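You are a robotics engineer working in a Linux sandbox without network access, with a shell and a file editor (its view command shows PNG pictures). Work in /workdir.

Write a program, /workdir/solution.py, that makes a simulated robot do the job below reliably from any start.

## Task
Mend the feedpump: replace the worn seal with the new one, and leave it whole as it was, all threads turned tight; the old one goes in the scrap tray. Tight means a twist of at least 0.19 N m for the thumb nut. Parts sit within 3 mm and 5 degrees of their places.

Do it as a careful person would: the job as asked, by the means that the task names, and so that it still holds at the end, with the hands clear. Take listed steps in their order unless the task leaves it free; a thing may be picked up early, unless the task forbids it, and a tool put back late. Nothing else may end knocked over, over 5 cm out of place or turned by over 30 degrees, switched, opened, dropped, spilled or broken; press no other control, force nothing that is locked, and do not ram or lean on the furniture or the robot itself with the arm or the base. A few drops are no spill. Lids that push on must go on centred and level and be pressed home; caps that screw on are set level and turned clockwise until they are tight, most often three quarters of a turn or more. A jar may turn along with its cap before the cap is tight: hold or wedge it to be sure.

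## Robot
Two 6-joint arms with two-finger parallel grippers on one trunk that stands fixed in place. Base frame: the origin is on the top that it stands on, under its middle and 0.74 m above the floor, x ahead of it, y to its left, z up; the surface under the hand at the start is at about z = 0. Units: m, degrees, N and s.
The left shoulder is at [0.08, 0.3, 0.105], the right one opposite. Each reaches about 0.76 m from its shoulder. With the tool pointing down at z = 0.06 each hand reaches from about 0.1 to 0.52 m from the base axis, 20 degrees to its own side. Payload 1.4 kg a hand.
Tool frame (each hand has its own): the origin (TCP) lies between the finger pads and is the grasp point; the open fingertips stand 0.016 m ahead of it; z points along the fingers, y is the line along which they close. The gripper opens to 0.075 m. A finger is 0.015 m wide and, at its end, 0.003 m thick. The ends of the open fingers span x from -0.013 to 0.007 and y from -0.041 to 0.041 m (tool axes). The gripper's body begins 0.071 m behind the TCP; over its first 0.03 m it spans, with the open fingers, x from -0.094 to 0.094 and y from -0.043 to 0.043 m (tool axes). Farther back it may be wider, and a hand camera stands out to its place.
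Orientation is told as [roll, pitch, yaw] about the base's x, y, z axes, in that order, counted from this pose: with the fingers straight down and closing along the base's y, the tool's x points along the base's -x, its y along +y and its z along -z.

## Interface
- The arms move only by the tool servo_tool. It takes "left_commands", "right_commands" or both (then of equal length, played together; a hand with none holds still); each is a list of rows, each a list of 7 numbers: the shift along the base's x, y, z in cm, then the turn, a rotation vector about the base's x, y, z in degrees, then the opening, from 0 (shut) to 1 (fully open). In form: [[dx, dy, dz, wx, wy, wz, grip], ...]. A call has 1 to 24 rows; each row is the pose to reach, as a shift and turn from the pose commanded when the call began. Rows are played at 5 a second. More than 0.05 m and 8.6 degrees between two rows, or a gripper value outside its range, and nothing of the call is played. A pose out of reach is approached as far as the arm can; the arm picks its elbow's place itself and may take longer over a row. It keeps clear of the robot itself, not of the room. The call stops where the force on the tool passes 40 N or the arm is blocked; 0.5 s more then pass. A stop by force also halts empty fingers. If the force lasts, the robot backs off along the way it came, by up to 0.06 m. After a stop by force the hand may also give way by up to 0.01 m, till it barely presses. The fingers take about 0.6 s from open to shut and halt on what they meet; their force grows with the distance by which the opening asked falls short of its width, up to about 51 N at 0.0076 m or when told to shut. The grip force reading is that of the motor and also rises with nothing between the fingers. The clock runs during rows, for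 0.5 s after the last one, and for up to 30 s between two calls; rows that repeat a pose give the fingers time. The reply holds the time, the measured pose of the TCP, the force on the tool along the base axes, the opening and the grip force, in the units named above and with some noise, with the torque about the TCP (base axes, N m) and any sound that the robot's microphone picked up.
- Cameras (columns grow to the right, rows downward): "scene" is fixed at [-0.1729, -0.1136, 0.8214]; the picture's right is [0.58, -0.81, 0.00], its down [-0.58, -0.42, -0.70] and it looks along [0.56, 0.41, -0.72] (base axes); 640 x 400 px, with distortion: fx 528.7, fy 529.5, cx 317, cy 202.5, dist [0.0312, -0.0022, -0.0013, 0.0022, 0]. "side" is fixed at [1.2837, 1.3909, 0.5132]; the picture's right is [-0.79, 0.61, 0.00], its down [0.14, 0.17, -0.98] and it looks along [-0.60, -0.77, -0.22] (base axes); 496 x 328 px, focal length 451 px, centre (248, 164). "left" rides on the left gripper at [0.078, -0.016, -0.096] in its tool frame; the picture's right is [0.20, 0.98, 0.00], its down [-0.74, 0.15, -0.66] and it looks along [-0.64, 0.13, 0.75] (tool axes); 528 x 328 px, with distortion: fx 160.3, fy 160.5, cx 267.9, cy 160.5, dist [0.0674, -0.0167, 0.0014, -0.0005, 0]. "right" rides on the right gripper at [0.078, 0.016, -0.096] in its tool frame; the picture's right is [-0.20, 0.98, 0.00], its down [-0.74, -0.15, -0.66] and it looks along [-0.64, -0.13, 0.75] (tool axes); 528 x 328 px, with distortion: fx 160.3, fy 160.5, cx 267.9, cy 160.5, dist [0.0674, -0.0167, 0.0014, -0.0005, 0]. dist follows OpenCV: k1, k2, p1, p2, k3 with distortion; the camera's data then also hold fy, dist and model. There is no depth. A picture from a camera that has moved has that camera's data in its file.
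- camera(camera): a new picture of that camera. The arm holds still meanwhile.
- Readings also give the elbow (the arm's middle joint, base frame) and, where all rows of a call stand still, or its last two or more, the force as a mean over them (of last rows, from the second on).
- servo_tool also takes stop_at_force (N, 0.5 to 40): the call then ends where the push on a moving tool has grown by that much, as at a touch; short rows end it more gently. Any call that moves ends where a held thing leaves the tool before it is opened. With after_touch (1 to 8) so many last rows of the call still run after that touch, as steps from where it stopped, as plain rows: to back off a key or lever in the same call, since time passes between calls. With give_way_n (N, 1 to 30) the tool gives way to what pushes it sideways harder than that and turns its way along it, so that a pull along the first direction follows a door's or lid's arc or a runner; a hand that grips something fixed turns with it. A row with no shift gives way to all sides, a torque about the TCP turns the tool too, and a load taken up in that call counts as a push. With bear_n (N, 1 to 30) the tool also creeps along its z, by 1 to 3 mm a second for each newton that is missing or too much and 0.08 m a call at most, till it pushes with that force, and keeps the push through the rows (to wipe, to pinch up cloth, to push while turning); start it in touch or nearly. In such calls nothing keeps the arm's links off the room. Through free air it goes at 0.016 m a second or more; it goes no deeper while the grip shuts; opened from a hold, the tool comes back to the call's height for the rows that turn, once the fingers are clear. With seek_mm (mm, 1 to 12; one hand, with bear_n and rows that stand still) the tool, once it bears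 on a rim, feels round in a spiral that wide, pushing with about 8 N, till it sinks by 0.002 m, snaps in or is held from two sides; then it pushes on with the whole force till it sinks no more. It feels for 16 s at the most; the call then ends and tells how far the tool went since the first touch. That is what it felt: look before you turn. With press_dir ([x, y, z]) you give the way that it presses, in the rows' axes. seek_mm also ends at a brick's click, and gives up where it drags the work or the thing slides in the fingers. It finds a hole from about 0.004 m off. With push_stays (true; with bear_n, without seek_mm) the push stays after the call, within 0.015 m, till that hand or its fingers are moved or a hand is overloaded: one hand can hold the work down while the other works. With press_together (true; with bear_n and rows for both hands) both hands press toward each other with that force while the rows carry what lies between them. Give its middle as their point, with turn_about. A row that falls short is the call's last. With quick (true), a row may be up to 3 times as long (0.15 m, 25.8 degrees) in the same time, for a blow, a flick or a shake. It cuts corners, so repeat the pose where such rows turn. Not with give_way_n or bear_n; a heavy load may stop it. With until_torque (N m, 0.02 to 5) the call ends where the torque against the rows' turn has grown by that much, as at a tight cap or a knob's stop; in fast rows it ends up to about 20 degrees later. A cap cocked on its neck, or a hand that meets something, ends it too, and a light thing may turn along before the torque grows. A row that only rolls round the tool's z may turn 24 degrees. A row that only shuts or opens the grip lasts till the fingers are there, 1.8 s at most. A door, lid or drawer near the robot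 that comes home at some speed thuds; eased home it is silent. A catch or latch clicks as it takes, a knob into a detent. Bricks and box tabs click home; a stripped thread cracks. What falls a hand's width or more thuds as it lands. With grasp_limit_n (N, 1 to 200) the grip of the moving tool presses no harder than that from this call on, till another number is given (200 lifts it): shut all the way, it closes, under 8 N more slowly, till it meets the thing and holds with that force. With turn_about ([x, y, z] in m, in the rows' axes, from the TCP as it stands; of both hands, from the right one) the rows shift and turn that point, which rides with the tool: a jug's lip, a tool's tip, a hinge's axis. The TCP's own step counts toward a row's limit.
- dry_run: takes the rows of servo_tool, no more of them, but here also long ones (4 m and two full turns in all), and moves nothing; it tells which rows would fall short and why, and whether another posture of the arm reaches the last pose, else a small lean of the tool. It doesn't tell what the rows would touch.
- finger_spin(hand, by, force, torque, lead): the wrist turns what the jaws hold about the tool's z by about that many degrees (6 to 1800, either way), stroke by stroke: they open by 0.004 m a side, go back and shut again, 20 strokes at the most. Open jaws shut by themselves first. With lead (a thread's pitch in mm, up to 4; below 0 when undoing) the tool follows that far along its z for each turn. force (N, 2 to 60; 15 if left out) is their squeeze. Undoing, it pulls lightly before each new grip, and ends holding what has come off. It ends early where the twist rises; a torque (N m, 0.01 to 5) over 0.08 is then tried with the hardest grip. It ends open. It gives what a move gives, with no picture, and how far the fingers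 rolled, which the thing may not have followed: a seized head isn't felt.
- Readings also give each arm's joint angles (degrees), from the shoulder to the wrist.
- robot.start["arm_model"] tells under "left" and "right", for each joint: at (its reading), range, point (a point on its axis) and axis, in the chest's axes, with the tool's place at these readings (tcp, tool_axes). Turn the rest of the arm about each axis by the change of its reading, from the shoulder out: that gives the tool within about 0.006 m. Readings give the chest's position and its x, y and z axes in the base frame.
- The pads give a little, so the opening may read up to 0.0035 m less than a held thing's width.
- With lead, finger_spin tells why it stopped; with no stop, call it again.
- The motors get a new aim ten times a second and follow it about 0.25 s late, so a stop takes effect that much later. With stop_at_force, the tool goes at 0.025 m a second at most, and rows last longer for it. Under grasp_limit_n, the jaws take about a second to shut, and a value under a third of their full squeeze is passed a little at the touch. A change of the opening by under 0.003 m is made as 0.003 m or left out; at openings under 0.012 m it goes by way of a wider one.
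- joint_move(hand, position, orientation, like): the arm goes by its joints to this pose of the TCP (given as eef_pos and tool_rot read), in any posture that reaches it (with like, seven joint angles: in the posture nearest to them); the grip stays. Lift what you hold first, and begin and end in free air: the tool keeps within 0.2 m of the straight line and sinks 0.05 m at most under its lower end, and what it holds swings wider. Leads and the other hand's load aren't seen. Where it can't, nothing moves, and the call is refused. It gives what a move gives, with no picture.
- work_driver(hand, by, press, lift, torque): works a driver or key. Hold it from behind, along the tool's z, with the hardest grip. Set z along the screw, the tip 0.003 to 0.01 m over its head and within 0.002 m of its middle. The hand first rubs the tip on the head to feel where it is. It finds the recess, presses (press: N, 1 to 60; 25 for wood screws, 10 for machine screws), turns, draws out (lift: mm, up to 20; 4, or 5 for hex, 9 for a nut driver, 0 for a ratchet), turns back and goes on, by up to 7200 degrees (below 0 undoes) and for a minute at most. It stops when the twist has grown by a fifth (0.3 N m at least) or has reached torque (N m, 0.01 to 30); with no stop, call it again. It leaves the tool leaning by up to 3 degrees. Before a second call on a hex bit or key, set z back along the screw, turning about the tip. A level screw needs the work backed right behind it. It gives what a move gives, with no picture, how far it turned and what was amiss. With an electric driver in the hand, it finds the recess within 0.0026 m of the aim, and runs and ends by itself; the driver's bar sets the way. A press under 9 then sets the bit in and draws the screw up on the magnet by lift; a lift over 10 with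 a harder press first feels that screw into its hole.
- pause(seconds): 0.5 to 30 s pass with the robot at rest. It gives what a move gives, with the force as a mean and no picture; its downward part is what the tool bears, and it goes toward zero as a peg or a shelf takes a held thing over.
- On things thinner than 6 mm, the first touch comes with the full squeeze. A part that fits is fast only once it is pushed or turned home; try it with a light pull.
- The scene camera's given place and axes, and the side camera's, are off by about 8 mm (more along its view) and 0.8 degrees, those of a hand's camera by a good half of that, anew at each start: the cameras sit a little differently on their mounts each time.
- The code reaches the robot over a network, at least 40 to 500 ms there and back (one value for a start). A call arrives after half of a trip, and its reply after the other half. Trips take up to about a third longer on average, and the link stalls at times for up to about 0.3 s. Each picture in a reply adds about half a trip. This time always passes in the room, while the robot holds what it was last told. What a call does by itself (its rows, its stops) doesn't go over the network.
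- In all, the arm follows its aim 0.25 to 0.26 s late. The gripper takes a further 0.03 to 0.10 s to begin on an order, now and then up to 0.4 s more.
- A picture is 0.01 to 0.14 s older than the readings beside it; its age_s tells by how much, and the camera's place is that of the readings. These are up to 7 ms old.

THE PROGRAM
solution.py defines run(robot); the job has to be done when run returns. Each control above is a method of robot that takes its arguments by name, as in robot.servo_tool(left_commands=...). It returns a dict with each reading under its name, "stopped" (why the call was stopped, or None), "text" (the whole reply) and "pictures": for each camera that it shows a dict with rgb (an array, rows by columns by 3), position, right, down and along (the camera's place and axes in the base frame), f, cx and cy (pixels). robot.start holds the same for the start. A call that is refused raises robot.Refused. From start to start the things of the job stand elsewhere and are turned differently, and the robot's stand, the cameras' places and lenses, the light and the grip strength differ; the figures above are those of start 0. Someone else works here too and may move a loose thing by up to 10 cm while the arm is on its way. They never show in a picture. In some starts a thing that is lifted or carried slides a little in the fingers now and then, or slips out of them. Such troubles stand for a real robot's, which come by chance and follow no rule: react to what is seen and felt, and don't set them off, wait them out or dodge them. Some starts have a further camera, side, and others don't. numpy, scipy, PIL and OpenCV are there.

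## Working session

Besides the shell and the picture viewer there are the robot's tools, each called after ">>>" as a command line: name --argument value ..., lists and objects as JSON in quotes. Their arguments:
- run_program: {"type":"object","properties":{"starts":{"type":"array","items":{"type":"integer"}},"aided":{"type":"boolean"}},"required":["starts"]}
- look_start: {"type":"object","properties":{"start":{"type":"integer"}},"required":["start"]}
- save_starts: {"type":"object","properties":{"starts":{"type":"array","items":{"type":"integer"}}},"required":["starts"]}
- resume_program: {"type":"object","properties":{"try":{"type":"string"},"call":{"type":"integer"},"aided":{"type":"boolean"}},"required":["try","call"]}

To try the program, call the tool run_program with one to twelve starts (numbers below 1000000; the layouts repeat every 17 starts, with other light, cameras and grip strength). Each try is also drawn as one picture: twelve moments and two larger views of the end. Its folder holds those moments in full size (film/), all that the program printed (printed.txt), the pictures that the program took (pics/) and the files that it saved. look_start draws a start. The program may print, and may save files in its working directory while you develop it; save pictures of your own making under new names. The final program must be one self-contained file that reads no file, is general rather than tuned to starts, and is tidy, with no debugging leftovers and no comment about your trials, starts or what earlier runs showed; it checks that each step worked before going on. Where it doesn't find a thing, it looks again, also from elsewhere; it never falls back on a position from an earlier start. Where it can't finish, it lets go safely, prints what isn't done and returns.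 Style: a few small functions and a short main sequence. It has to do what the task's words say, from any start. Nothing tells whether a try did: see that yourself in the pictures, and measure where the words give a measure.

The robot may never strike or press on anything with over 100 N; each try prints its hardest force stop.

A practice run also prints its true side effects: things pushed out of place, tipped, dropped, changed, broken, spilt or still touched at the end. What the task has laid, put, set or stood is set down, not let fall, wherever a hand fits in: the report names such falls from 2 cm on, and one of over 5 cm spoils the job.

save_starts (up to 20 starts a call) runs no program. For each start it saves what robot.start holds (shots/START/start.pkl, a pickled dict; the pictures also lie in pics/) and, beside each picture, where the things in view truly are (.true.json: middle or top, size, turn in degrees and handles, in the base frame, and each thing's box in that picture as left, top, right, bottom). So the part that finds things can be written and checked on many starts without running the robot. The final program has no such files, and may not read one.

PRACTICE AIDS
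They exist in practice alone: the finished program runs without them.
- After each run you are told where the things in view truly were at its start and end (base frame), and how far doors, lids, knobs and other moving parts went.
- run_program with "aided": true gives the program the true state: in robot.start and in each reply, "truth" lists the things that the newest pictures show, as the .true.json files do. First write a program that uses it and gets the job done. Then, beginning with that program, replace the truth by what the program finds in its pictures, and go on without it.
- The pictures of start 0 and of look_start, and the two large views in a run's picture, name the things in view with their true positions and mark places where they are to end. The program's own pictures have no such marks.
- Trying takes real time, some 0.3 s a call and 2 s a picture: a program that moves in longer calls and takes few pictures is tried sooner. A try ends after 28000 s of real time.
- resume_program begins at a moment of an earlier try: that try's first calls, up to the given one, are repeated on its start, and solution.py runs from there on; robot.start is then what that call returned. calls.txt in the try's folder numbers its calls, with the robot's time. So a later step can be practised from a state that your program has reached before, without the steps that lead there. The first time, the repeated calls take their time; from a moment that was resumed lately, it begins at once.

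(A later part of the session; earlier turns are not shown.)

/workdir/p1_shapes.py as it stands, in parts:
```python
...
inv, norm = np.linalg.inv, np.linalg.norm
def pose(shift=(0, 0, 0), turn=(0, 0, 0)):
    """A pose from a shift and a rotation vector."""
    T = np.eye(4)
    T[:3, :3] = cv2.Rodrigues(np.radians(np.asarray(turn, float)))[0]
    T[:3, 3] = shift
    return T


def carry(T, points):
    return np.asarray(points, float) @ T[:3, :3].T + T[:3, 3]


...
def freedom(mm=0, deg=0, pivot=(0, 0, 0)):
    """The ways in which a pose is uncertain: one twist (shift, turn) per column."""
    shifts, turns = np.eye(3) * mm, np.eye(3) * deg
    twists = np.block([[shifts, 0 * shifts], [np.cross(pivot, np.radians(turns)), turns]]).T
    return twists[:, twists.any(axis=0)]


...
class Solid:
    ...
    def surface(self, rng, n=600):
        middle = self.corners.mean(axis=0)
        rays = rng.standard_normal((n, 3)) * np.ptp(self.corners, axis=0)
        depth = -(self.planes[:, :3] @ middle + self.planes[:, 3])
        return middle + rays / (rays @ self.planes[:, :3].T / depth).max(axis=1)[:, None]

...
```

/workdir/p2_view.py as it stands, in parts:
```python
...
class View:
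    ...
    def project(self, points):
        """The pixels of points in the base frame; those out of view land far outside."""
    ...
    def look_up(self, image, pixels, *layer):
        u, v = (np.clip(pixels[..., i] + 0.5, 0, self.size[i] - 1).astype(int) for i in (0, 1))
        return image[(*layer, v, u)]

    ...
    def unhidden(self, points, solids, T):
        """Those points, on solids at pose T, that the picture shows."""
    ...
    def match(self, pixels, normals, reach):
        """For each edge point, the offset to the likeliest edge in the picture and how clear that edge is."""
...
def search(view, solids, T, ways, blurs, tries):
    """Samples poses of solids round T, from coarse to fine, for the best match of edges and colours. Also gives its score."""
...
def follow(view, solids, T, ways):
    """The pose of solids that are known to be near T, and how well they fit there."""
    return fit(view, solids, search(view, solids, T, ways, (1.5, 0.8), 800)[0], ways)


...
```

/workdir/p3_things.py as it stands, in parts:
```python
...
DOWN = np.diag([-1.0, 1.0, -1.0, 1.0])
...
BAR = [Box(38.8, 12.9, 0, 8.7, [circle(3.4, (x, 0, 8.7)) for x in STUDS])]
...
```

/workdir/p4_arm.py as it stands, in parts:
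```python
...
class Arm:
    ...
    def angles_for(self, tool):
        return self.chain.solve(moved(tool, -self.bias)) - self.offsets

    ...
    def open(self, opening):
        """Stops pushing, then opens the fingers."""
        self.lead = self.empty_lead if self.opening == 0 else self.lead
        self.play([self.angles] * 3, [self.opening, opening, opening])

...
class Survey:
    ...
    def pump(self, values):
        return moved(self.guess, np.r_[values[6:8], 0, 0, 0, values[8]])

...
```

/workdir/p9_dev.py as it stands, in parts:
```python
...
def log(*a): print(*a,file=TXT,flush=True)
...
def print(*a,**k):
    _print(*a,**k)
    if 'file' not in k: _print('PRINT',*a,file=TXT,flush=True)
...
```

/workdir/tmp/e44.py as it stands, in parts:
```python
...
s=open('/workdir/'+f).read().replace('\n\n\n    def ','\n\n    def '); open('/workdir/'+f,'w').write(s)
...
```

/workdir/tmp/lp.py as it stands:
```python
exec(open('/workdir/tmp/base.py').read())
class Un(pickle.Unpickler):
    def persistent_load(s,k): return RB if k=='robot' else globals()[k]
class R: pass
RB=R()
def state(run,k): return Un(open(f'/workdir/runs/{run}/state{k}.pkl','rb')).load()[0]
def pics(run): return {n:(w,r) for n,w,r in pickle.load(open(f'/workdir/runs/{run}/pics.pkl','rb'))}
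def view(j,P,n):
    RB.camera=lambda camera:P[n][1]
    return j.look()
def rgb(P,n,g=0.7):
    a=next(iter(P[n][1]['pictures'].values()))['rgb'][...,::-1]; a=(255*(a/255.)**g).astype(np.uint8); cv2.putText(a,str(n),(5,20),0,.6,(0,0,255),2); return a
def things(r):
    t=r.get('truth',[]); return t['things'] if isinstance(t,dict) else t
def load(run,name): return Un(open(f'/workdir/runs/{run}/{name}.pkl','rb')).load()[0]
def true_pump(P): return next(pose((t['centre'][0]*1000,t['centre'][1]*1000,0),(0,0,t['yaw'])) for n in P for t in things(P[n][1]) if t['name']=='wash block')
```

View /workdir/tmp/o.png

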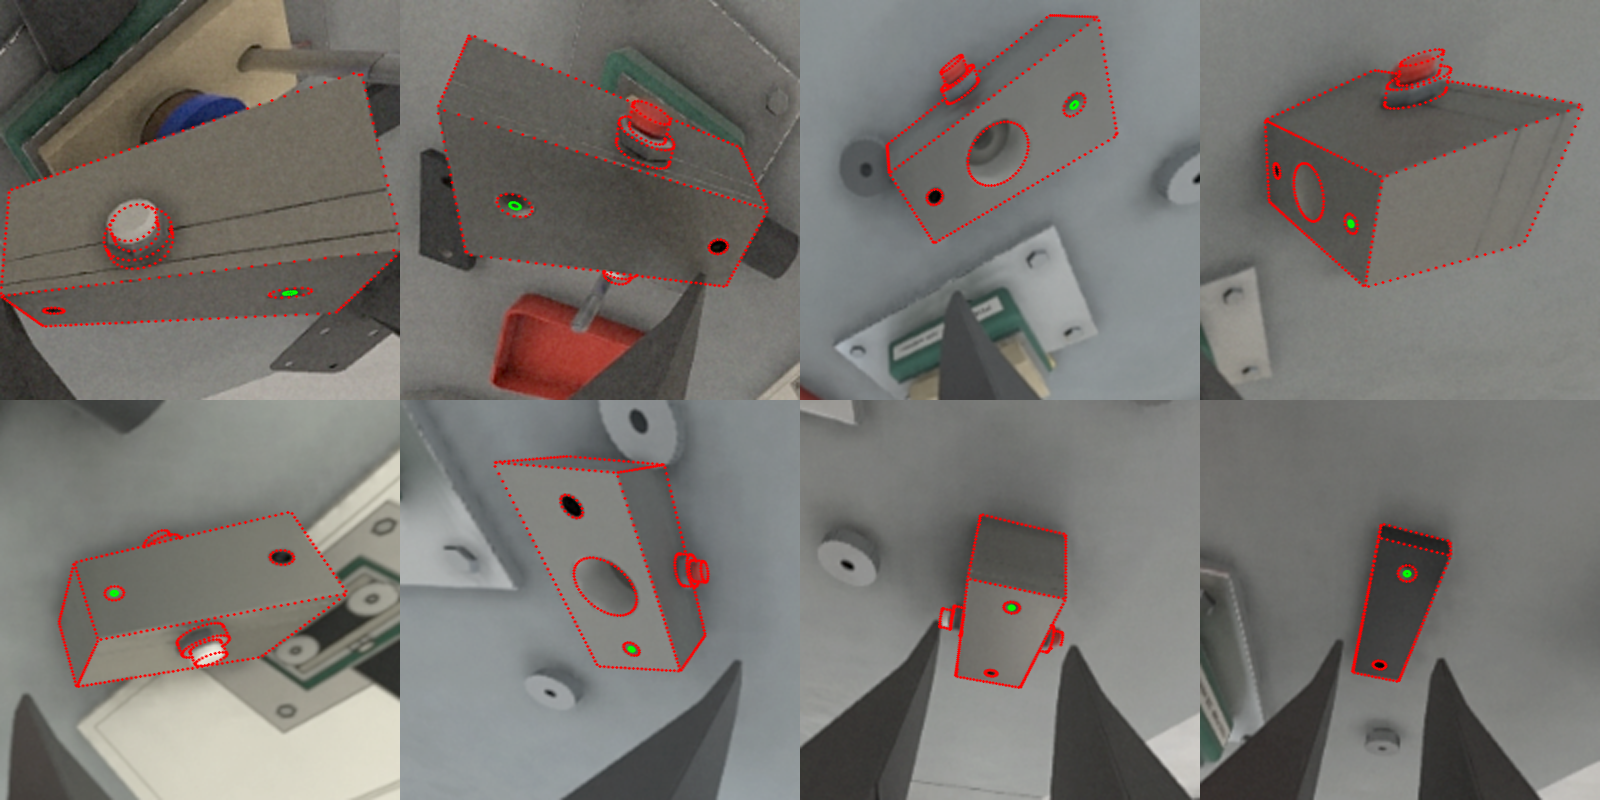

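```bash
cd /workdir/runs && for o in "019_start5 pump head" "022_start40 pump head" "022_start5 clamp bar" "022_start51 pump head" "022_start62 pump head" "025_start0 pump head" "025_start2 clamp bar"; do set -- $o; echo "$o: $(awk '/left the tool;/ && !/PRINT/ && /(put_on|set_down|lift|recover)/ {f=NR} f && /TRUTH/ {print}' $1/log.txt | grep -o "$2 $3 \[[^]]*\]" | sed 's/  */ /g' | head -${N:-3} | tr '\n' ' ' | sed "s/$2 $3//g")"; done; grep -h "left the tool;" 022_start40/log.txt | cut -c1-40; awk '/^217 /{f=1} f' 022_start40/log.txt | grep -o "pump head \[[^]]*\]" | head -2; cat 026_start104/printed.txt; cd ../tmp; for r in 022 025; do python3 - <<EOF
import glob,re
for f in sorted(glob.glob('/workdir/runs/${r}_start*/log.txt')):
    want=None
    for l in open(f):
        if l.startswith('INJECT') and ('head' in l or 'bar' in l): want=' '.join(l.split()[1:3]); at=re.sub(' +',' ',l[l.index('['):l.index(']')+1])
        if want and 'TRUTH' in l and want+' [' in l:
            print(f.split('/')[-2],want,at,'->',re.sub(' +',' ',re.search(want+r' (\[.*?\])',l)[1])); want=None
EOF
done
```

```text
019_start5 pump head:  [-112.4 -75.7 20. 0. 0. ] 
022_start40 pump head:  [ -24.7 -183.1 66. 1. 0. ]  [ -29. -180.3 20. 0. 0. ]  [ -41. -124.5 20. 9. 0. ] 
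022_start5 clamp bar:  [ 0.7 -2.1 126. 0. 41. ]  [ 9.9 -236.2 5. -12. 180. ] 
022_start51 pump head: 
022_start62 pump head:  [ 0. -0. 82. -1. 0.]  [-161.2 -86.3 64. 1. 1. ]  [-164. -82. 20. 0. 0.] 
025_start0 pump head:  [-32.5 0. 114. 3. 38. ] 
025_start2 clamp bar:  [ 25.5 -79.2 5. 0. 0. ] 
42 t147 set_down/bring/travel [-19.9 -76
PRINT take off the thumb nut: stopped in
217 t562 put_on/bring/travel [ -7.5 -69.
PRINT fit the pump head: stopped in row 
pump head [ -41.  -124.5   20.     9.     0. ]
pump head [0.8, 0.3, 0.0, 0.34, 0.41, 0.71]
take off the pump head: the pump head slipped from the fingers
take off the pump head: stopped in row 1 (left hand): the held thing left the tool; the commanded pose is now the measured one
fit a thumb nut: stopped in row 3 (left hand): the held thing left the tool; the commanded pose is now the measured one
The pump has its new seal and is whole again.
025_start0 clamp bar [ 61.3 -77.7 133.7] -> [ 58. -73.5 5. 0. 0. ]
025_start1 clamp bar [ 49.5 -52.2 137.3] -> [ 50.9 -91.9 5. -26. 0. ]
025_start1 pump head [-101.5 -159.4 89.2] -> [-102.5 -157.7 20. -9. 0. ]
025_start10 pump head [ -0.2 -0.4 123.1] -> [-0.7 -0.7 82. 0. 0. ]
025_start14 pump head [ 0.1 -0.5 123. ] -> [-217.8 -2.8 62. 0. 1. ]
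025_start2 clamp bar [ 26.5 -85. 98.4] -> [ 25.5 -79.2 5. 0. 0. ]
025_start3 clamp bar [ 40.6 -45.9 126.8] -> [ -6.4 -94. 26. 26. 90. ]
025_start4 pump head [-162.4 -78.4 41.3] -> [-164. -72.1 20. 1. 0. ]
025_start6 clamp bar [-34.8 -50.8 126.9] -> [ 79.2 -134.4 5. -1. 0. ]
025_start6 pump head [-56.8 -28.4 140.3] -> [-137.9 -279.3 27. 70. 64. ]
```

```bash
cd /workdir/tmp && cat > k3.py <<'EOF'
exec(open('/workdir/tmp/lp.py').read())
j=load('030_start43','cycle1'); ch=j.arm.chain; print(ch.points,ch.at,ch.range.T)
def joints(angles):
    T,pts=np.eye(4),[]
    for point,axis,angle in zip(ch.points,ch.axes,angles-ch.at):
        pts.append(carry(T,point)); J=pose(point,axis*angle); J[:3,3]-=J[:3,:3]@point; T=T@J
    return np.array(pts)
T=j.pump.at@pose((-48.2,254.5,57.5),Rotation.from_euler('xyz',[-0.9,-14.5,109.2],degrees=True).as_rotvec(degrees=True))@DOWN
a=j.arm.angles_for(T); p=joints(a+j.arm.offsets); print(a,carry(inv(j.pump.at),p))
def gap(p):
    sp=np.vstack([np.linspace(p[k],p[k+1],12) for k in (1,2)]); return min(s.gap(carry(inv(j.pump.at),sp)) for s in j.pump.solids)
print(gap(p))
for run in ('027_start115','025_start0','027_start113','027_start104'):
    P=pics(run); j=load(run,'state1'); ch=j.arm.chain; g=[]
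    for n in P:
        if 'scene' not in P[n][1]['pictures']: view(j,P,n); g.append((round(gap(joints(j.arm.angles+j.arm.offsets))),n))
    print(run,sorted(g)[:4])
# bar darkness
import re
out=[]
for f in sorted(glob.glob('/workdir/runs/0[23][70]_*/pics.pkl')):
    run=f.split('/')[-2]
    if run<'027': continue
    P=pics(run); j=load(run,'state1' if run<'030' else 'cycle1'); n=0; r=[]
    for l in open(f'/workdir/runs/{run}/log.txt'):
        m=re.match(r'(\d+) PIC',l)
        if m: n=int(m[1])
        m=re.match(r'\s*\. (check|hunt) clamp bar (True \[.*?\] )?\[(.*?)\]\[(.*?)\]',l)
        if m and len(r)<5:
            V=lambda s:np.array([float(x) for x in s.split()])
            T=j.pump.at@pose(V(m[3]),Rotation.from_euler('xyz',V(m[4]),degrees=True).as_rotvec(degrees=True)); v=view(j,P,n); v.screens=v.screens[:1]
            T,sh=follow(v,BAR,T,freedom(4,2)); pts=v.unhidden(BAR[0].surface(np.random.default_rng(0)),BAR,T); g=v.rgb.mean(-1)
            if sh>0.5: r.append(round(float(np.median(g)/np.median(v.look_up(g,v.project(carry(T,pts))))),2))
    out+=r
print(sorted(out))
EOF
python3 k3.py
```

```text
[[ 60.1 299.9  64. ]
 [ 80.1 299.7 104.9]
 [191.8 298.7 344.1]
 [443.9 296.3 353.8]
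 [483.1 296.  279.7]
 [443.5 296.  244.5]] [ 0.53 25.04 76.51 78.67 89.42  0.75] [[-148.  -88.    2.  -88.    2. -118.]
 [ 173.  118.  175.   88.  178.  118.]]
[26.43 62.73 25.39 73.78 87.51  1.06] [[ 101.86 -237.21   64.  ]
 [  95.82 -218.14  104.9 ]
 [  26.34    0.53  235.48]
 [ -47.31  232.68  301.33]
 [ -64.73  287.35  240.22]
 [ -55.49  259.96  195.81]]
73.8685328170128
027_start115 [(124, 157), (125, 155), (134, 175), (136, 200)]
025_start0 [(94, 970), (107, 972), (111, 195), (113, 197)]
027_start113 [(134, 196), (135, 175), (136, 173), (137, 222)]
027_start104 [(130, 176), (138, 230), (139, 319), (141, 155)]
[1.57, 1.58, 1.64, 1.71, 1.73, 1.74, 1.76, 1.77, 1.77, 1.8, 1.83, 1.84, 1.9, 1.91, 1.94, 1.94, 1.95, 1.97, 2.01, 2.04, 2.07, 2.07, 2.08, 2.08, 2.09, 2.11, 2.12, 2.15, 2.16, 2.19, 2.2, 2.23, 2.25, 2.26, 2.29, 2.3, 2.34, 2.34, 2.35, 2.37, 2.42, 2.45, 2.49, 2.57, 2.57, 2.58, 2.64, 2.65, 2.67, 2.73, 2.74, 2.74, 2.74, 2.77, 2.78, 2.79, 2.8, 2.81, 2.92, 2.94, 2.96, 3.0, 3.08, 3.18, 3.18, 3.32, 3.41, 3.41, 3.43, 3.43, 3.44, 3.45, 3.46, 3.74]
```

```bash
cd /workdir; ls; cat build.sh; cat dev.json; wc -l p*.py; cat p1_shapes.py p2_view.py
```

```text
build.sh
dev.json
mont.py
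old
p1_shapes.py
p2_view.py
p3_things.py
p4_arm.py
p5_job.py
p9_dev.py
pics
runs
shots
solution.py
start0
tmp
cat p1_shapes.py p2_view.py p3_things.py p4_arm.py p5_job.py > solution.py
[ "$1" = final ] || cat p9_dev.py >> solution.py
python3 -c "import ast;ast.parse(open('solution.py').read())"
{"code":"/workdir/tmp/x3.py","cycles":{"clamp bar":2,"pump head":2,"seal collar":2},"calls":480}
  153 p1_shapes.py
  181 p2_view.py
   89 p3_things.py
  204 p4_arm.py
  786 p5_job.py
  137 p9_dev.py
 1550 total
"""Replaces the feed pump's worn seal with the new one, with one arm guided by its hand camera.

Lengths are in mm, angles in degrees, poses are 4 x 4 matrices.
"""
from functools import cache, lru_cache, partial
from itertools import product

import cv2
import numpy as np
from scipy.optimize import differential_evolution, least_squares
from scipy.spatial import ConvexHull
from scipy.spatial.transform import Rotation

# ---------------------------------------------------------------- geometry

X, Y, Z = np.eye(3)
inv, norm = np.linalg.inv, np.linalg.norm


def pose(shift=(0, 0, 0), turn=(0, 0, 0)):
    """A pose from a shift and a rotation vector."""
    T = np.eye(4)
    T[:3, :3] = cv2.Rodrigues(np.radians(np.asarray(turn, float)))[0]
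    T[:3, 3] = shift
    return T


def carry(T, points):
    return np.asarray(points, float) @ T[:3, :3].T + T[:3, 3]


def unit(v):
    return v / np.maximum(norm(v, axis=-1, keepdims=True), 1e-9)


def difference(A, B):
    """The shift and turn, in base axes, that take pose B to pose A."""
    return np.r_[A[:3, 3] - B[:3, 3], Rotation.from_matrix(A[:3, :3] @ B[:3, :3].T).as_rotvec(degrees=True)]


def moved(T, step):
    """Pose T after such a shift and turn."""
    return pose(T[:3, 3] + step[:3], step[3:]) @ pose(-T[:3, 3]) @ T


def raised(T, by):
    return pose(Z * by) @ T


def apart(A, B):
    """The level distance between two poses."""
    return norm((A - B)[:2, 3])


def freedom(mm=0, deg=0, pivot=(0, 0, 0)):
    """The ways in which a pose is uncertain: one twist (shift, turn) per column."""
    shifts, turns = np.eye(3) * mm, np.eye(3) * deg
    twists = np.block([[shifts, 0 * shifts], [np.cross(pivot, np.radians(turns)), turns]]).T
    return twists[:, twists.any(axis=0)]


def segment(a, b, pitch=2.0):
    """Points along a straight edge, each with the edge's direction."""
    a, b = np.asarray(a, float), np.asarray(b, float)
    n = max(1, round(norm(b - a) / pitch))
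    return np.c_[a + np.outer((np.arange(n) + 0.5) / n, b - a), np.tile(unit(b - a), (n, 1))]


def circle(radius, centre, n=None):
    """Points round a level circle, each with the circle's direction."""
    a = np.linspace(0, 2 * np.pi, n or int(np.clip(5 * radius, 16, 56)), endpoint=False)
    spokes = np.c_[np.cos(a), np.sin(a), 0 * a]
    return np.c_[centre + radius * spokes, np.cross(Z, spokes)]


def carry_edges(T, edges):
    return np.c_[carry(T, edges[:, :3]), edges[:, 3:] @ T[:3, :3].T]


# ---------------------------------------------------------------- shapes

class Solid:
    """A convex body, with the edges that a camera can see on it."""

    def __init__(self, corners, lines=(), colour=None):
        self.corners, self.lines, self.colour = np.asarray(corners, float), np.reshape(lines, (-1, 6)), colour
        hull = ConvexHull(self.corners)
        self.planes = np.unique(hull.equations.round(6), axis=0)
        pairs = {tuple(sorted(pair)) for a, b, c in hull.simplices for pair in ((a, b), (b, c), (c, a))}
        wire = np.vstack([self.corners] + [segment(*self.corners[[a, b]], 3)[:, :3] for a, b in sorted(pairs)])
        self.wire = wire[np.unique(np.floor(wire / 3), axis=0, return_index=True)[1]]

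    def edges(self, eye):
        return self.lines

    def surface(self, rng, n=600):
        middle = self.corners.mean(axis=0)
        rays = rng.standard_normal((n, 3)) * np.ptp(self.corners, axis=0)
        depth = -(self.planes[:, :3] @ middle + self.planes[:, 3])
        return middle + rays / (rays @ self.planes[:, :3].T / depth).max(axis=1)[:, None]

    def gap(self, points):
        return (self.planes[:, :3] @ points.T + self.planes[:, 3:]).max(axis=0).min()

    def hides(self, points, eye, skin=0.3):
        normals, offsets = self.planes[:, :3].T, self.planes[:, 3] + skin
        start, end = points @ normals + offsets, eye @ normals + offsets
        crossing = start / np.where(start == end, 1e-9, start - end)
        enter = np.where(start > 0, np.where(end > 0, 2, crossing), 0).max(axis=1)
        leave = np.where((start <= 0) & (end > 0), crossing, 1).min(axis=1)
        return enter < leave


class Box(Solid):
    """An upright box with half sizes a and b, from height z0 to z1, perhaps with marks on it."""

    def __init__(self, a, b, z0, z1, marks=(), colour=None):
        c = [(x, y, z) for x in (-a, a) for y in (-b, b) for z in (z0, z1)]
        lines = [segment(c[i], c[i + k]) for i in range(8) for k in (1, 2, 4) if not i & k]
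        super().__init__(c, np.vstack([*lines, *marks]), colour)


class Round(Solid):
    """An upright cylinder from height z0 to z1, perhaps with marks on it."""

    def __init__(self, radius, z0, z1, marks=(), colour=None):
        self.radius, self.ends = radius, (z0, z1)
        corners = np.vstack([circle(radius, Z * z, 20)[:, :3] for z in self.ends])
        super().__init__(corners, np.vstack([*(circle(radius, Z * z) for z in self.ends), *marks]), colour)

    def edges(self, eye):
        graze = np.arccos(min(1, self.radius / max(np.hypot(*eye[:2]), 1e-9)))
        sides = [segment(*[(self.radius * np.cos(a), self.radius * np.sin(a), z) for z in self.ends], 1.5)
                 for a in np.arctan2(eye[1], eye[0]) + np.array([graze, -graze])]
        return np.vstack([self.lines] + sides)


class Placed(Solid):
    """A copy of a solid at pose T."""

    def __init__(self, solid, T):
        super().__init__(carry(T, solid.corners))
        self.solid, self.at = solid, T

    def edges(self, eye):
        return carry_edges(self.at, self.solid.edges(carry(inv(self.at), eye)))


def gap_between(solids, T, others, U):
    """The free space between solids at pose T and others at pose U; below 0 where they overlap."""
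    mine, theirs = (np.vstack([solid.wire for solid in group]) for group in (solids, others))
    mine, theirs = carry(inv(U) @ T, mine), carry(inv(T) @ U, theirs)
    return min(*(solid.gap(mine) for solid in others), *(solid.gap(theirs) for solid in solids))


# ---------------------------------------------------------------- pictures

class View:
    """One picture with its lens. `eye` is the camera's pose, `screens` are (solids, pose) that may hide things."""

    def __init__(self, picture):
        self.rgb = np.asarray(picture["rgb"], np.float32)
        self.size = np.array(self.rgb.shape[1::-1])
        self.f = np.array([picture["f"], picture.get("fy", picture["f"])])
        self.centre = np.array([picture["cx"], picture["cy"]])
        self.dist = np.array(picture.get("dist", np.zeros(5)), float)
        self.eye, self.screens, self.shaded = pose(1000 * np.array(picture["position"])), [], False
        self.eye[:3, :3] = Rotation.from_matrix(np.array([picture[k] for k in ("right", "down", "along")]).T).as_matrix()

    def project(self, points):
        """The pixels of points in the base frame; those out of view land far outside."""
        points = carry(inv(self.eye), points)
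        x, y = (points[..., i] / np.maximum(points[..., 2], 1e-3) for i in (0, 1))
        k1, k2, p1, p2, k3 = self.dist
        r2 = np.minimum(x * x + y * y, 3.5)
        gain = 1 + r2 * (k1 + r2 * (k2 + r2 * k3))
        u, v = x * gain + 2 * p1 * x * y + p2 * (r2 + 2 * x * x), y * gain + 2 * p2 * x * y + p1 * (r2 + 2 * y * y)
        return np.clip(np.stack([u, v], -1) * self.f + self.centre, -9999, 9999)

    def patches(self, solid, near):
        """Places on the bench where a patch of the solid's colour puts it, the likeliest by size and nearness first."""
        _, _, stats, middles = cv2.connectedComponentsWithStats((self.maps(0)[1][solid.colour] > 0.5).astype(np.uint8))
        lens = np.array([[self.f[0], 0, self.centre[0]], [0, self.f[1], self.centre[1]], [0, 0, 1]])
        rays = np.c_[cv2.undistortPoints(middles[:, None], lens, self.dist)[:, 0], np.ones(len(middles))] @ self.eye[:3, :3].T
        depths = (solid.corners[:, 2].mean() - self.eye[2, 3]) / np.minimum(rays[:, 2], -0.01)
        spots = (self.eye[:3, 3] + rays * depths[:, None]) * (1, 1, 0)
        sizes = stats[:, cv2.CC_STAT_AREA] * (depths / self.f[0]) ** 2 / np.ptp(solid.corners[:, :2], axis=0).prod()
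        odd = np.abs(np.log(sizes)) + norm(spots - near[:3, 3], axis=1) / 200
        return [pose(spots[k]) for k in np.argsort(odd) if k and stats[k, cv2.CC_STAT_AREA] > 3 and norm(spots[k]) < 900]

    def look_up(self, image, pixels, *layer):
        u, v = (np.clip(pixels[..., i] + 0.5, 0, self.size[i] - 1).astype(int) for i in (0, 1))
        return image[(*layer, v, u)]

    @lru_cache(maxsize=8)
    def maps(self, blur):
        """The picture's edge maps and colour maps, blurred by so many pixels."""
        if not blur:
            return edge_maps(self.rgb), colour_maps(self.rgb)
        lines, colours = self.maps(0)
        return np.array([cv2.GaussianBlur(m, (0, 0), blur) for m in lines]), {k: cv2.GaussianBlur(m, (0, 0), blur) for k, m in colours.items()}

    def unhidden(self, points, solids, T):
        """Those points, on solids at pose T, that the picture shows."""
        pixels = self.project(carry(T, points[:, :3]))
        points = points[((pixels > 3) & (pixels < self.size - 4)).all(axis=1)]
        for others, U in [(solids, T)] + [screen for screen in self.screens if screen[0] is not solids]:
            to_theirs, eye = inv(U) @ T, carry(inv(U), self.eye[:3, 3])
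            for solid in others:
                if solid.gap(eye[None]) > 0:
                    points = points[~solid.hides(carry(to_theirs, points[:, :3]), eye)]
        return points

    def edges(self, solids, T):
        eye = carry(inv(T), self.eye[:3, 3])
        return self.unhidden(np.vstack([solid.edges(eye) for solid in solids]), solids, T)

    def paint(self, solids, T):
        """The colour of each coloured solid in view, with points on its visible faces. Dark holes do not show in the shade."""
        rng = np.random.default_rng(0)
        painted = [solid for solid in solids if solid.colour and not (self.shaded and solid.colour == "dark")]
        paint = [(solid.colour, self.unhidden(solid.surface(rng), solids, T)[:80]) for solid in painted]
        return [(colour, points) for colour, points in paint if len(points) > 3]

    def tint(self, solids, T):
        """How well the picture's colours suit solids at pose T, from 0 to 1."""
        shares = [self.look_up(self.maps(0)[1][colour], self.project(carry(T, points))).mean() for colour, points in self.paint(solids, T)]
        return min(1, 2.5 * max(shares, default=1))

    def flow(self, points, T, ways):
        """The pixels of points at pose T, and how they move with each of the ways."""
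        moves = ways[:3].T[:, None] + np.cross(np.radians(ways[3:].T)[:, None], points)
        pixels = self.project(carry(T, points))
        return pixels, ((self.project(carry(T, points + 0.01 * moves)) - pixels) / 0.01).transpose(1, 2, 0)

    def normals(self, edges, T):
        along = self.project(carry(T, edges[:, :3] + 0.01 * edges[:, 3:])) - self.project(carry(T, edges[:, :3]))
        return unit(along)[:, ::-1] * (1, -1)

    def match(self, pixels, normals, reach):
        """For each edge point, the offset to the likeliest edge in the picture and how clear that edge is."""
        offsets = np.arange(-2.5 * reach - 0.5, 2.5 * reach + 0.6, 0.5)
        spots, along = pixels[:, None] + normals[:, None] * offsets[:, None], normals[:, ::-1] * (1, -1)
        step = sum(side * cv2.remap(self.rgb, (spots + (0.6 * side * normals + t * along)[:, None]).astype(np.float32), None,
                                    cv2.INTER_CUBIC, borderMode=cv2.BORDER_REPLICATE) for side in (-1, 1) for t in (-1, 0, 1))
        contrast = norm(step, axis=-1) / 3 ** 1.5
        left, middle, right = contrast[:, :-2], contrast[:, 1:-1], contrast[:, 2:]
        clear = np.where((middle >= left) & (middle > right), middle ** 2 / (middle ** 2 + 36), 0)
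        best = np.argmax(clear * np.sqrt(middle) * np.exp(-0.5 * (offsets[1:-1] / reach) ** 2), axis=1)
        a, b, c, clear = (m[np.arange(len(best)), best] for m in (left, middle, right, clear))
        return offsets[1:-1][best] + np.clip(0.25 * (a - c) / np.minimum(a - 2 * b + c, -1e-6), -0.25, 0.25), clear


def colour_maps(rgb):
    """How much each pixel looks like each of the colours of the job, from 0 to 1."""
    logs, grey = np.log(cv2.GaussianBlur(rgb, (0, 0), 0.7) + 12), np.clip(rgb.mean(axis=-1), 12, 255)
    warm, lush = logs[..., 0] - logs[..., 2], logs[..., 1] - logs[..., 0]
    warm, lush = warm - np.median(warm), lush - np.median(lush)

    def above(value, low, high):
        return np.clip((value - low) / (high - low), 0, 1)

    yellow = above(warm + lush, 0.3, 0.55) * above(lush, -0.42, -0.32)
    return {"green": above(lush, 0.12, 0.35) * above(warm + lush, -0.08, 0.02),
            "red": above(-lush, 0.45, 0.8),
            "tan": above(warm, 0.12, 0.28) * above(-warm, -0.75, -0.6) * above(lush, -0.35, -0.25) * (1 - cv2.dilate(yellow, np.ones((5, 5)))),
            "yellow": yellow,
            "blue": above(-warm - lush, 0.3, 0.6),
            "dark": above(cv2.medianBlur(grey.astype(np.uint8), 21) / grey, 1.2, 1.7)}


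def edge_maps(rgb):
    """How clear an edge is at each pixel, for eight directions of its normal."""
    smooth = cv2.GaussianBlur(rgb, (0, 0), 0.7)
    gx, gy = (cv2.Sobel(smooth, -1, dx, 1 - dx) / 8 for dx in (1, 0))
    maps = np.array([norm(gx * np.cos(a) + gy * np.sin(a), axis=-1) for a in np.arange(8) * np.pi / 8])
    return ((maps - 0.8 * maps.mean(axis=0)) / (maps.max(axis=0) + 8)).astype(np.float32)


def search(view, solids, T, ways, blurs, tries):
    """Samples poses of solids round T, from coarse to fine, for the best match of edges and colours. Also gives its score."""
    rng, n = np.random.default_rng(0), ways.shape[1]
    amount, spread, score = np.zeros(n), np.eye(n), 0.0
    for blur in blurs:
        edges = rng.permutation(view.edges(solids, T))[:200]
        if len(edges) < 20:
            return T, 0.0
        lines, colours = view.maps(blur)
        normals, (pixels, flow) = view.normals(edges, T), view.flow(edges[:, :3], T, ways)
        bins = np.round(np.arctan2(normals[:, 1], normals[:, 0]) * 8 / np.pi).astype(int) % 8
        paint = [(colours[colour], *view.flow(points, T, ways)) for colour, points in view.paint(solids, T)]
        step = np.zeros(n)
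        for _ in range(3):
            steps = np.vstack([step, step + rng.standard_normal((tries, n)) @ spread.T])
            scores = view.look_up(lines, pixels + np.tensordot(steps, flow, (1, 2)), bins).mean(axis=1) * (1 + blur)
            for image, spots, moves in paint:
                scores += 0.5 * view.look_up(image, spots + np.tensordot(steps, moves, (1, 2))).mean(axis=1) / len(paint)
            scores -= 0.004 * ((amount + steps) ** 2).sum(axis=1)
            step, score = steps[np.argmax(scores)], scores.max()
            spread = np.linalg.cholesky(np.cov(steps[np.argsort(-scores)[:max(tries // 40, 12)]].T) + 1e-4 * np.eye(n))
        amount += step
        T = T @ pose(*(ways @ step).reshape(2, 3))
        spread = 1.5 * spread + 0.1 * np.eye(n)
    return T, float(score)


def fit(view, solids, T, ways):
    """Refines the pose T of solids along the given ways. Also gives the share of their edges that it found."""
    amount = np.zeros(ways.shape[1])
    for reach in (2, 1.5, 1, 0.7, 0.7):
        edges = view.edges(solids, T)
        if len(edges) < 20:
            return T, 0.0
        normals, (pixels, flow) = view.normals(edges, T), view.flow(edges[:, :3], T, ways)
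        offset, clear = view.match(pixels, normals, reach)
        J, step = np.einsum("ni,nik->nk", normals, flow), 0 * amount
        for _ in range(5):
            weight = 2 * clear / (1 + ((offset - J @ step) / (0.6 * reach)) ** 2) ** 2
            step = np.linalg.solve(J.T * weight @ J + np.eye(len(step)), J.T @ (weight * offset) - amount)
        amount += step
        T = T @ pose(*(ways @ step).reshape(2, 3))
    return T, float(np.mean(clear * (np.abs(offset - J @ step) < 0.7)))


def follow(view, solids, T, ways):
    """The pose of solids that are known to be near T, and how well they fit there."""
    return fit(view, solids, search(view, solids, T, ways, (1.5, 0.8), 800)[0], ways)


def find(view, solids, starts, ways, most=3):
    """The best fits of solids, as (pose, share), from many rough starting poses."""
    rough = sorted((search(view, solids, T, ways, (3,), 300) for T in starts), key=lambda found: -found[1])
    fine = [fit(view, solids, search(view, solids, T, ways, (3, 1.5, 0.8), 2000)[0], ways) for T, _ in rough[:most]]
    return sorted(fine, key=lambda found: -found[1])
```

```bash
cd /workdir; cat p3_things.py p4_arm.py
```

```text
# ---------------------------------------------------------------- the things of the job

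DOWN = np.diag([-1.0, 1.0, -1.0, 1.0])
FULL_OPENING, FINGERTIP = 75, 16
FINGER_OUTLINE = np.array([[5.5, 23.2, -49.9], [5.4, 7.4, -11.7], [5.2, 4.7, 4.2], [5.2, 2.3, 17], [3.2, 0.2, 16],
                           [-5.9, 0.2, 16], [-16.8, 0, 3.5], [-48.3, 2, -32]])
FINGER_KNEE = [[5.4, 0, -12], [5.4, 7.6, -12], [-31, 0, -12], [-31, 7.6, -12]]
FINGER_PIECES = (FINGER_KNEE + [[5.3, 0, 16.5], [5.3, 2.5, 16.5], [-6, 0, 16.5], [-6, 2.5, 16.5]],
                 FINGER_KNEE + [[7, 0, -70], [7, 32, -70], [-65, 0, -55], [-65, 26, -55]])
GRIPPER_BODY = Box(94, 48, -125, -64)


@cache
def gripper(width):
    """The gripper's solids in the tool's frame, at this opening."""
    return [Solid((piece + Y * width / 2) * (1, side, 1)) for piece in FINGER_PIECES for side in (1, -1)] + [GRIPPER_BODY]


def finger_outline(width):
    """The fingers' edges as the hand camera sees them, on a token body that hides nothing."""
    outlines = [(FINGER_OUTLINE + Y * width / 2) * (1, side, 1) for side in (1, -1)]
    lines = [segment(a, b, 3) for outline in outlines for a, b in zip(outline, outline[1:])]
    return [Solid([0 * X, 0.1 * X, 0.1 * Y, 0.1 * Z], np.vstack(lines))]


# The pump's frame: x along the line of its studs, y toward its motor, z up from the bench.
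STUDS, STUD_TOP, PLUNGER_TOP, BLOCK_TOP, PLATE_TOP, TRAY_FLOOR = (28, -28), 126, 95.3, 62.4, 8.2, 4
PUMP = [Box(84.3, 54.3, 0, PLATE_TOP), Box(47.3, 32.8, PLATE_TOP, 40, colour="green"), Box(43.9, 26, 40, 46),
        Box(38.8, 19.9, 46, BLOCK_TOP, colour="tan"), Placed(Round(16.9, 33, 92.8), pose(Z * 28, -90 * X))]
POSTS = [Solid(Round(radius, z0, z1).corners + X * x) for x, radius, z0, z1 in
         [(0, 11.5, 62, 70), (0, 4.5, 70, PLUNGER_TOP), *((x, 2.5, 62, STUD_TOP) for x in STUDS)]]
BOLTS = [Solid(Round(6, PLATE_TOP, 12.5).corners + (x, y, 0)) for x in (-70, 70) for y in (-40, 40)]
QUARTERS = [pose(turn=Z * turn) for turn in range(0, 360, 90)]
TRAY_RIM = np.vstack([carry_edges(T, segment((54, -47, 25), (54, 47, 25))) for T in QUARTERS])
TRAY = [Solid(Box(54, 54, 0, TRAY_FLOOR).corners, TRAY_RIM, "red")] + [Solid(carry(T, Box(2, 54, 0, 25).corners + 52 * X)) for T in QUARTERS]
HOLE = Round(2.4, -0.4, 0).corners
HEAD = [Box(38.8, 19.8, 0, 40, [circle(3.4, (x, 0, 40)) for x in STUDS]), Solid(Box(6, 34, 24, 36).corners),
        *(Solid(HOLE + (x, 0, 40), colour="dark") for x in STUDS)]
BAR = [Box(38.8, 12.9, 0, 8.7, [circle(3.4, (x, 0, 8.7)) for x in STUDS])]
NUT = [Round(13.1, 3.8, 12.9, [circle(3, Z * 12.9)]), Round(8.6, 0, 3.8, [circle(3, 0 * Z)]),
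       *(Solid(HOLE + Z * z, colour="dark") for z in (12.9, 0.4))]
COLLAR = [Round(11, 0, 9, [circle(5.4, Z * 9)], "blue")]
NEW_SEAL = [Round(10.5, 0, 10, colour="yellow")]
WORN_SEAL = [Round(10.5, 0, 10, [circle(4.5, Z * 10)], "tan")]
LEAFLET = [Solid([(x, y, z) for x in (-210, 210) for y, z in ((0, 0), (134, 265), (193, 0))])]
ROBOT_FOOT = [Box(45, 105, 0, 10), Round(60, 0, 160)]
MAST = [Round(55, 0, 400)]
GOOD_FIT, FAINT_FIT = 0.42, 0.27


class Thing:
    """Something on the bench. `turns` are the headings to try when looking for it, `berth` the room to leave round it.

    `tips` holds the tilts at which it can lie, each with the weight to give to a sighting of it so.
    """

    def __init__(self, name, solids, turns=(0,), berth=22, at=None):
        self.name, self.solids, self.turns, self.berth, self.at = name, list(solids), turns, berth, at
        self.last_at, self.may_hang, self.tips, self.middle = None, False, {0: 1}, solids[0].corners.mean(axis=0)
        self.painted = next((solid for solid in solids if solid.colour), None)
        self.least_fit = FAINT_FIT if self.painted and isinstance(self, Part) else GOOD_FIT

    def tipped(self, angle):
        """Its pose when it is tipped by this angle about its y axis and stands on the origin."""
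        T = pose(turn=angle * Y)
        corners = carry(T, np.vstack([solid.corners for solid in self.solids]))
        return pose(-corners.min(axis=0) * Z - carry(T, self.middle) * X) @ T


class Part(Thing):
    """A part that rests at `seat` on the pump, round a post that ends at `post`; screwed tight it sits `thread` lower.

    The fingers take it across its `width`, `hold` along its x from its middle, with one of the `leans`.
    """

    def __init__(self, name, solids, width, seat, post, hold=0, leans=(0, 12, 24, 36), turns=(0,), berth=28, thread=0):
        super().__init__(name, solids, turns, berth)
        self.width, self.seat, self.post, self.hold, self.leans = width, pose(seat), post, hold, leans
        self.round, self.height = isinstance(solids[0], Round), solids[0].corners[:, 2].max()
        self.home, self.envelope, self.misses = raised(self.seat, -thread), Box(45, 36, 0, post + self.height), []
        self.tips = {0: 1, 90: 0.95, 180: 1.25} if thread else {0: 1, 90: 0.95} if self.round else {0: 1}
        self.seated = [Placed(solid, self.home) for solid in solids]

    def grip(self, lean, turn=0, rise=0):
        """The tool's pose in the part's frame, with the fingers' lowest corner `rise` above the part's foot."""
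        T = pose(turn=Z * turn) @ pose(X * self.hold, Z * 180) @ DOWN @ pose(turn=-lean * Y) @ pose(-FINGERTIP * Z)
        return raised(T, rise - carry(T, FINGER_PIECES[0])[:, 2].min())


# ---------------------------------------------------------------- the arm

JOINTS = [0, 1, 3, 4, 5, 6]
SHAKE, MOST_SAG = np.array([0.8, 1.3, -1.3, 1.0, 1.0, 0.9]), 2.0


class Setback(Exception):
    """Something is not as it should be, and the step has to begin again."""


class Chain:
    """The kinematics of one arm, in the base frame."""

    def __init__(self, start, hand):
        model, chest = start["arm_model"][hand], np.array(start["chest position"])
        self.at, self.range = np.array(model["at"])[JOINTS], np.array(model["range"])[JOINTS]
        self.points, self.axes = 1000 * (np.array(model["point"])[JOINTS] + chest), unit(np.array(model["axis"])[JOINTS])
        self.tool = pose(1000 * (model["tcp"] + chest))
        self.tool[:3, :3] = Rotation.from_matrix(np.array(model["tool_axes"]).T).as_matrix()
        self.shoulder = self.points[0] * (1, 1, 0)

    def forward(self, angles):
        """The tool's pose, and its shift and turn for a degree of each joint."""
        T, points, axes = np.eye(4), [], []
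        for point, axis, angle in zip(self.points, self.axes, angles - self.at):
            points.append(carry(T, point))
            axes.append(T[:3, :3] @ axis)
            joint = pose(point, axis * angle)
            joint[:3, 3] -= joint[:3, :3] @ point
            T = T @ joint
        T = T @ self.tool
        return T, np.c_[np.cross(np.radians(axes), T[:3, 3] - points), axes].T

    def solve(self, goal):
        """The joint angles for a tool pose; far beyond the joints' range if there are none."""
        angles = np.array([0, 20, 80, 80, 90, 0.0])
        for _ in range(30):
            T, J = self.forward(angles)
            miss = difference(goal, T)
            if np.abs(miss).max() < 0.002:
                return angles
            step = np.linalg.solve(J.T @ J + 1e-4 * np.eye(6), J.T @ miss)
            angles += step * min(1, 30 / np.abs(step).max())
        return np.full(6, 999.0)

    def margin(self, angles):
        """How many degrees the joints have left."""
        return min(np.min(angles - self.range[:, 0]), np.min(self.range[:, 1] - angles))


class Arm:
    """One arm. It takes true poses: `offsets` and `bias` correct its readings, `lead` makes up for its sag."""

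    def __init__(self, robot, hand):
        self.robot, self.hand, self.chain = robot, hand, Chain(robot.start, hand)
        self.offsets, self.bias, self.lead, self.empty_lead = np.zeros((4, 6))
        self.note(robot.start)
        self.sent, self.aim, self.opening = self.read, self.angles, FULL_OPENING
        self.mount = self.given_mount = inv(self.read) @ View(robot.start["pictures"][hand]).eye

    def note(self, reply):
        turn = Rotation.from_euler("xyz", reply[self.hand + "_tool_rot"], degrees=True).as_rotvec(degrees=True)
        self.read = pose(1000 * np.array(reply[self.hand + "_eef_pos"]), turn) @ DOWN
        self.angles = self.chain.solve(self.read)
        self.width, self.stopped = 1000 * reply[self.hand + "_width"], reply.get("stopped") or ""

    def pose_at(self, angles):
        return moved(self.chain.forward(angles + self.offsets)[0], self.bias)

    def angles_for(self, tool):
        return self.chain.solve(moved(tool, -self.bias)) - self.offsets

    @property
    def tool(self):
        return self.pose_at(self.angles)

    def margin(self, tool):
        return self.chain.margin(self.angles_for(tool))

    def above(self, point, height, swing=0):
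        """The upright hand over a point, turned by swing from facing away from its shoulder."""
        x, y, _ = point - self.chain.shoulder
        return pose((*point[:2], height), Z * (np.degrees(np.arctan2(y, x)) + swing)) @ DOWN

    def leaned(self, tool, margin=2):
        """The pose, leaned about the fingertips and away from the shoulder as far as the wrist needs."""
        tip = carry(tool, FINGERTIP * Z)
        axis = np.cross(unit((tip - self.chain.shoulder) * (1, 1, 0)), Z)
        leans = (pose(tip, axis * angle) @ pose(-tip) @ tool for angle in [*range(6), *range(6, 46, 3)])
        return next((T for T in leans if self.margin(T) > margin), tool)

    def play(self, way, openings=None, **options):
        """Runs through a list of joint angles, each with its opening."""
        if min(map(self.chain.margin, way)) < -3:
            raise Setback("a pose is out of reach")
        rows, last, longest = [], self.sent, np.array([45, 8.4]) * (3 if options.get("quick") else 1)
        for angles, opening in zip(way, openings or [self.opening] * len(way)):
            step = difference(self.chain.forward(angles + self.lead)[0], last)
            n = int(max(norm(step.reshape(2, 3), axis=1) / longest)) + 1
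            rows += [(moved(last, step * k / n), opening) for k in range(1, n + 1)]
            last = rows[-1][0]
        for first in range(0, len(rows), 24):
            part = rows[first:first + 24]
            commands = [np.r_[difference(T, self.sent) * (0.1, 0.1, 0.1, 1, 1, 1), opening / FULL_OPENING].tolist() for T, opening in part]
            self.note(self.robot.servo_tool(**{self.hand + "_commands": commands}, **options))
            (self.sent, self.opening), self.aim = part[-1], way[-1]
            if self.stopped:
                self.sent, self.aim, self.lead, self.empty_lead = self.read, self.angles, np.zeros(6), np.zeros(6)
                if "until_torque" in options and ("torque" in self.stopped or "left the tool" in self.stopped):
                    return
                raise Setback(self.stopped)

    def line(self, goal, pace):
        start = self.pose_at(self.aim)
        step = difference(goal, start)
        n = int(max(norm(step[:3]) / pace, norm(step[3:]) / 8.2)) + 1
        return [self.angles_for(moved(start, step * k / n)) for k in range(1, n + 1)]

    def move(self, goal, pace=25):
        self.play(self.line(goal, pace))

    def rise(self, by):
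        self.move(self.leaned(raised(self.tool, by)), pace=10)

    def ease(self, goal, pace=12, rests=0):
        """Goes straight to the goal and, after so many rows of rest, works the joints' friction off with a small fading shake."""
        way = self.line(goal, pace)
        self.play(way[:-1] + way[-1:] * rests + [way[-1] + SHAKE * (1 - k / 10) * (-1) ** k for k in range(11)])

    def settle(self, goal, within=1.0, pace=12):
        """Eases to a goal in free air till the hand is there, learning how the arm sags."""
        for _ in range(4):
            self.ease(goal, pace)
            lead = self.lead + self.aim - self.angles
            if np.abs(lead).max() > (MOST_SAG if self.opening else 2 * MOST_SAG):
                self.lead = self.empty_lead = np.zeros(6)
                raise Setback("something is in the hand's way")
            self.lead = lead
            if norm(difference(goal, self.tool)) < within:
                return

    def rub(self, goal, radius=8):
        """Circles round a goal that lies beyond what the hand touches, so that a hole finds its post."""
        ks = np.arange(24)
        radii = radius * np.minimum(1, np.minimum(0.3 + ks / 8, (24 - ks) / 4))
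        self.play([self.angles_for(pose((r * np.cos(0.7 * k), r * np.sin(0.7 * k), 1)) @ goal) for k, r in zip(ks, radii)])
        self.ease(goal)

    def touch_down(self, goal, deepest=15):
        """Lowers the hand past the goal till something bears it. Gives how high above the goal that is."""
        for depth in range(5, deepest + 1, 5):
            self.ease(raised(goal, -depth), pace=5, rests=2)
            height = (self.tool - goal)[2, 3]
            if height > 2 - depth:
                break
        return height

    def shut(self):
        self.empty_lead = self.lead
        self.play([self.aim] * 2, [0, 0])

    def open(self, opening):
        """Stops pushing, then opens the fingers."""
        self.lead = self.empty_lead if self.opening == 0 else self.lead
        self.play([self.angles] * 3, [self.opening, opening, opening])

    def look(self):
        view = View(self.robot.camera(camera=self.hand)["pictures"][self.hand])
        self.angles = self.chain.solve(view.eye @ inv(self.given_mount))
        return view

    def find_mount(self):
        """Finds where the hand camera truly sits, from the open fingers in its picture."""
        view = self.look()
        view.eye = self.given_mount
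        fingers, share = find(view, finger_outline(self.width), [np.eye(4)], freedom(4, 0.3, view.eye[:3, 3]))[0]
        self.mount = inv(fingers) @ self.given_mount
        return share


class Survey:
    """Where the pump stands and how the arm's joints are off, from the sightings of the pump."""

    def __init__(self, arm, guess):
        self.arm, self.guess, self.sightings, self.values = arm, guess, [], np.r_[arm.offsets, 0, 0, 0]

    def pump(self, values):
        return moved(self.guess, np.r_[values[6:8], 0, 0, 0, values[8]])

    def add(self, tool):
        """Takes the tool's pose in the pump's frame, as just seen. Gives the pump's pose."""
        arm = self.arm
        self.sightings.append((arm.angles, tool))

        def misses(values):
            pump = self.pump(values)
            return np.concatenate([difference(pump @ seen, arm.chain.forward(angles + values[:6])[0]) / (0.8, 0.8, 0.8, 0.2, 0.2, 0.2)
                                   for angles, seen in self.sightings] + [values / (1, 2.5, 2.5, 2.5, 2, 2, 20, 20, 5)])
        self.values = least_squares(misses, self.values, loss="soft_l1", max_nfev=8).x
        arm.offsets = self.values[:6]
        arm.bias = difference(self.pump(self.values) @ tool, arm.chain.forward(arm.angles + arm.offsets)[0])
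        return self.pump(self.values)
```

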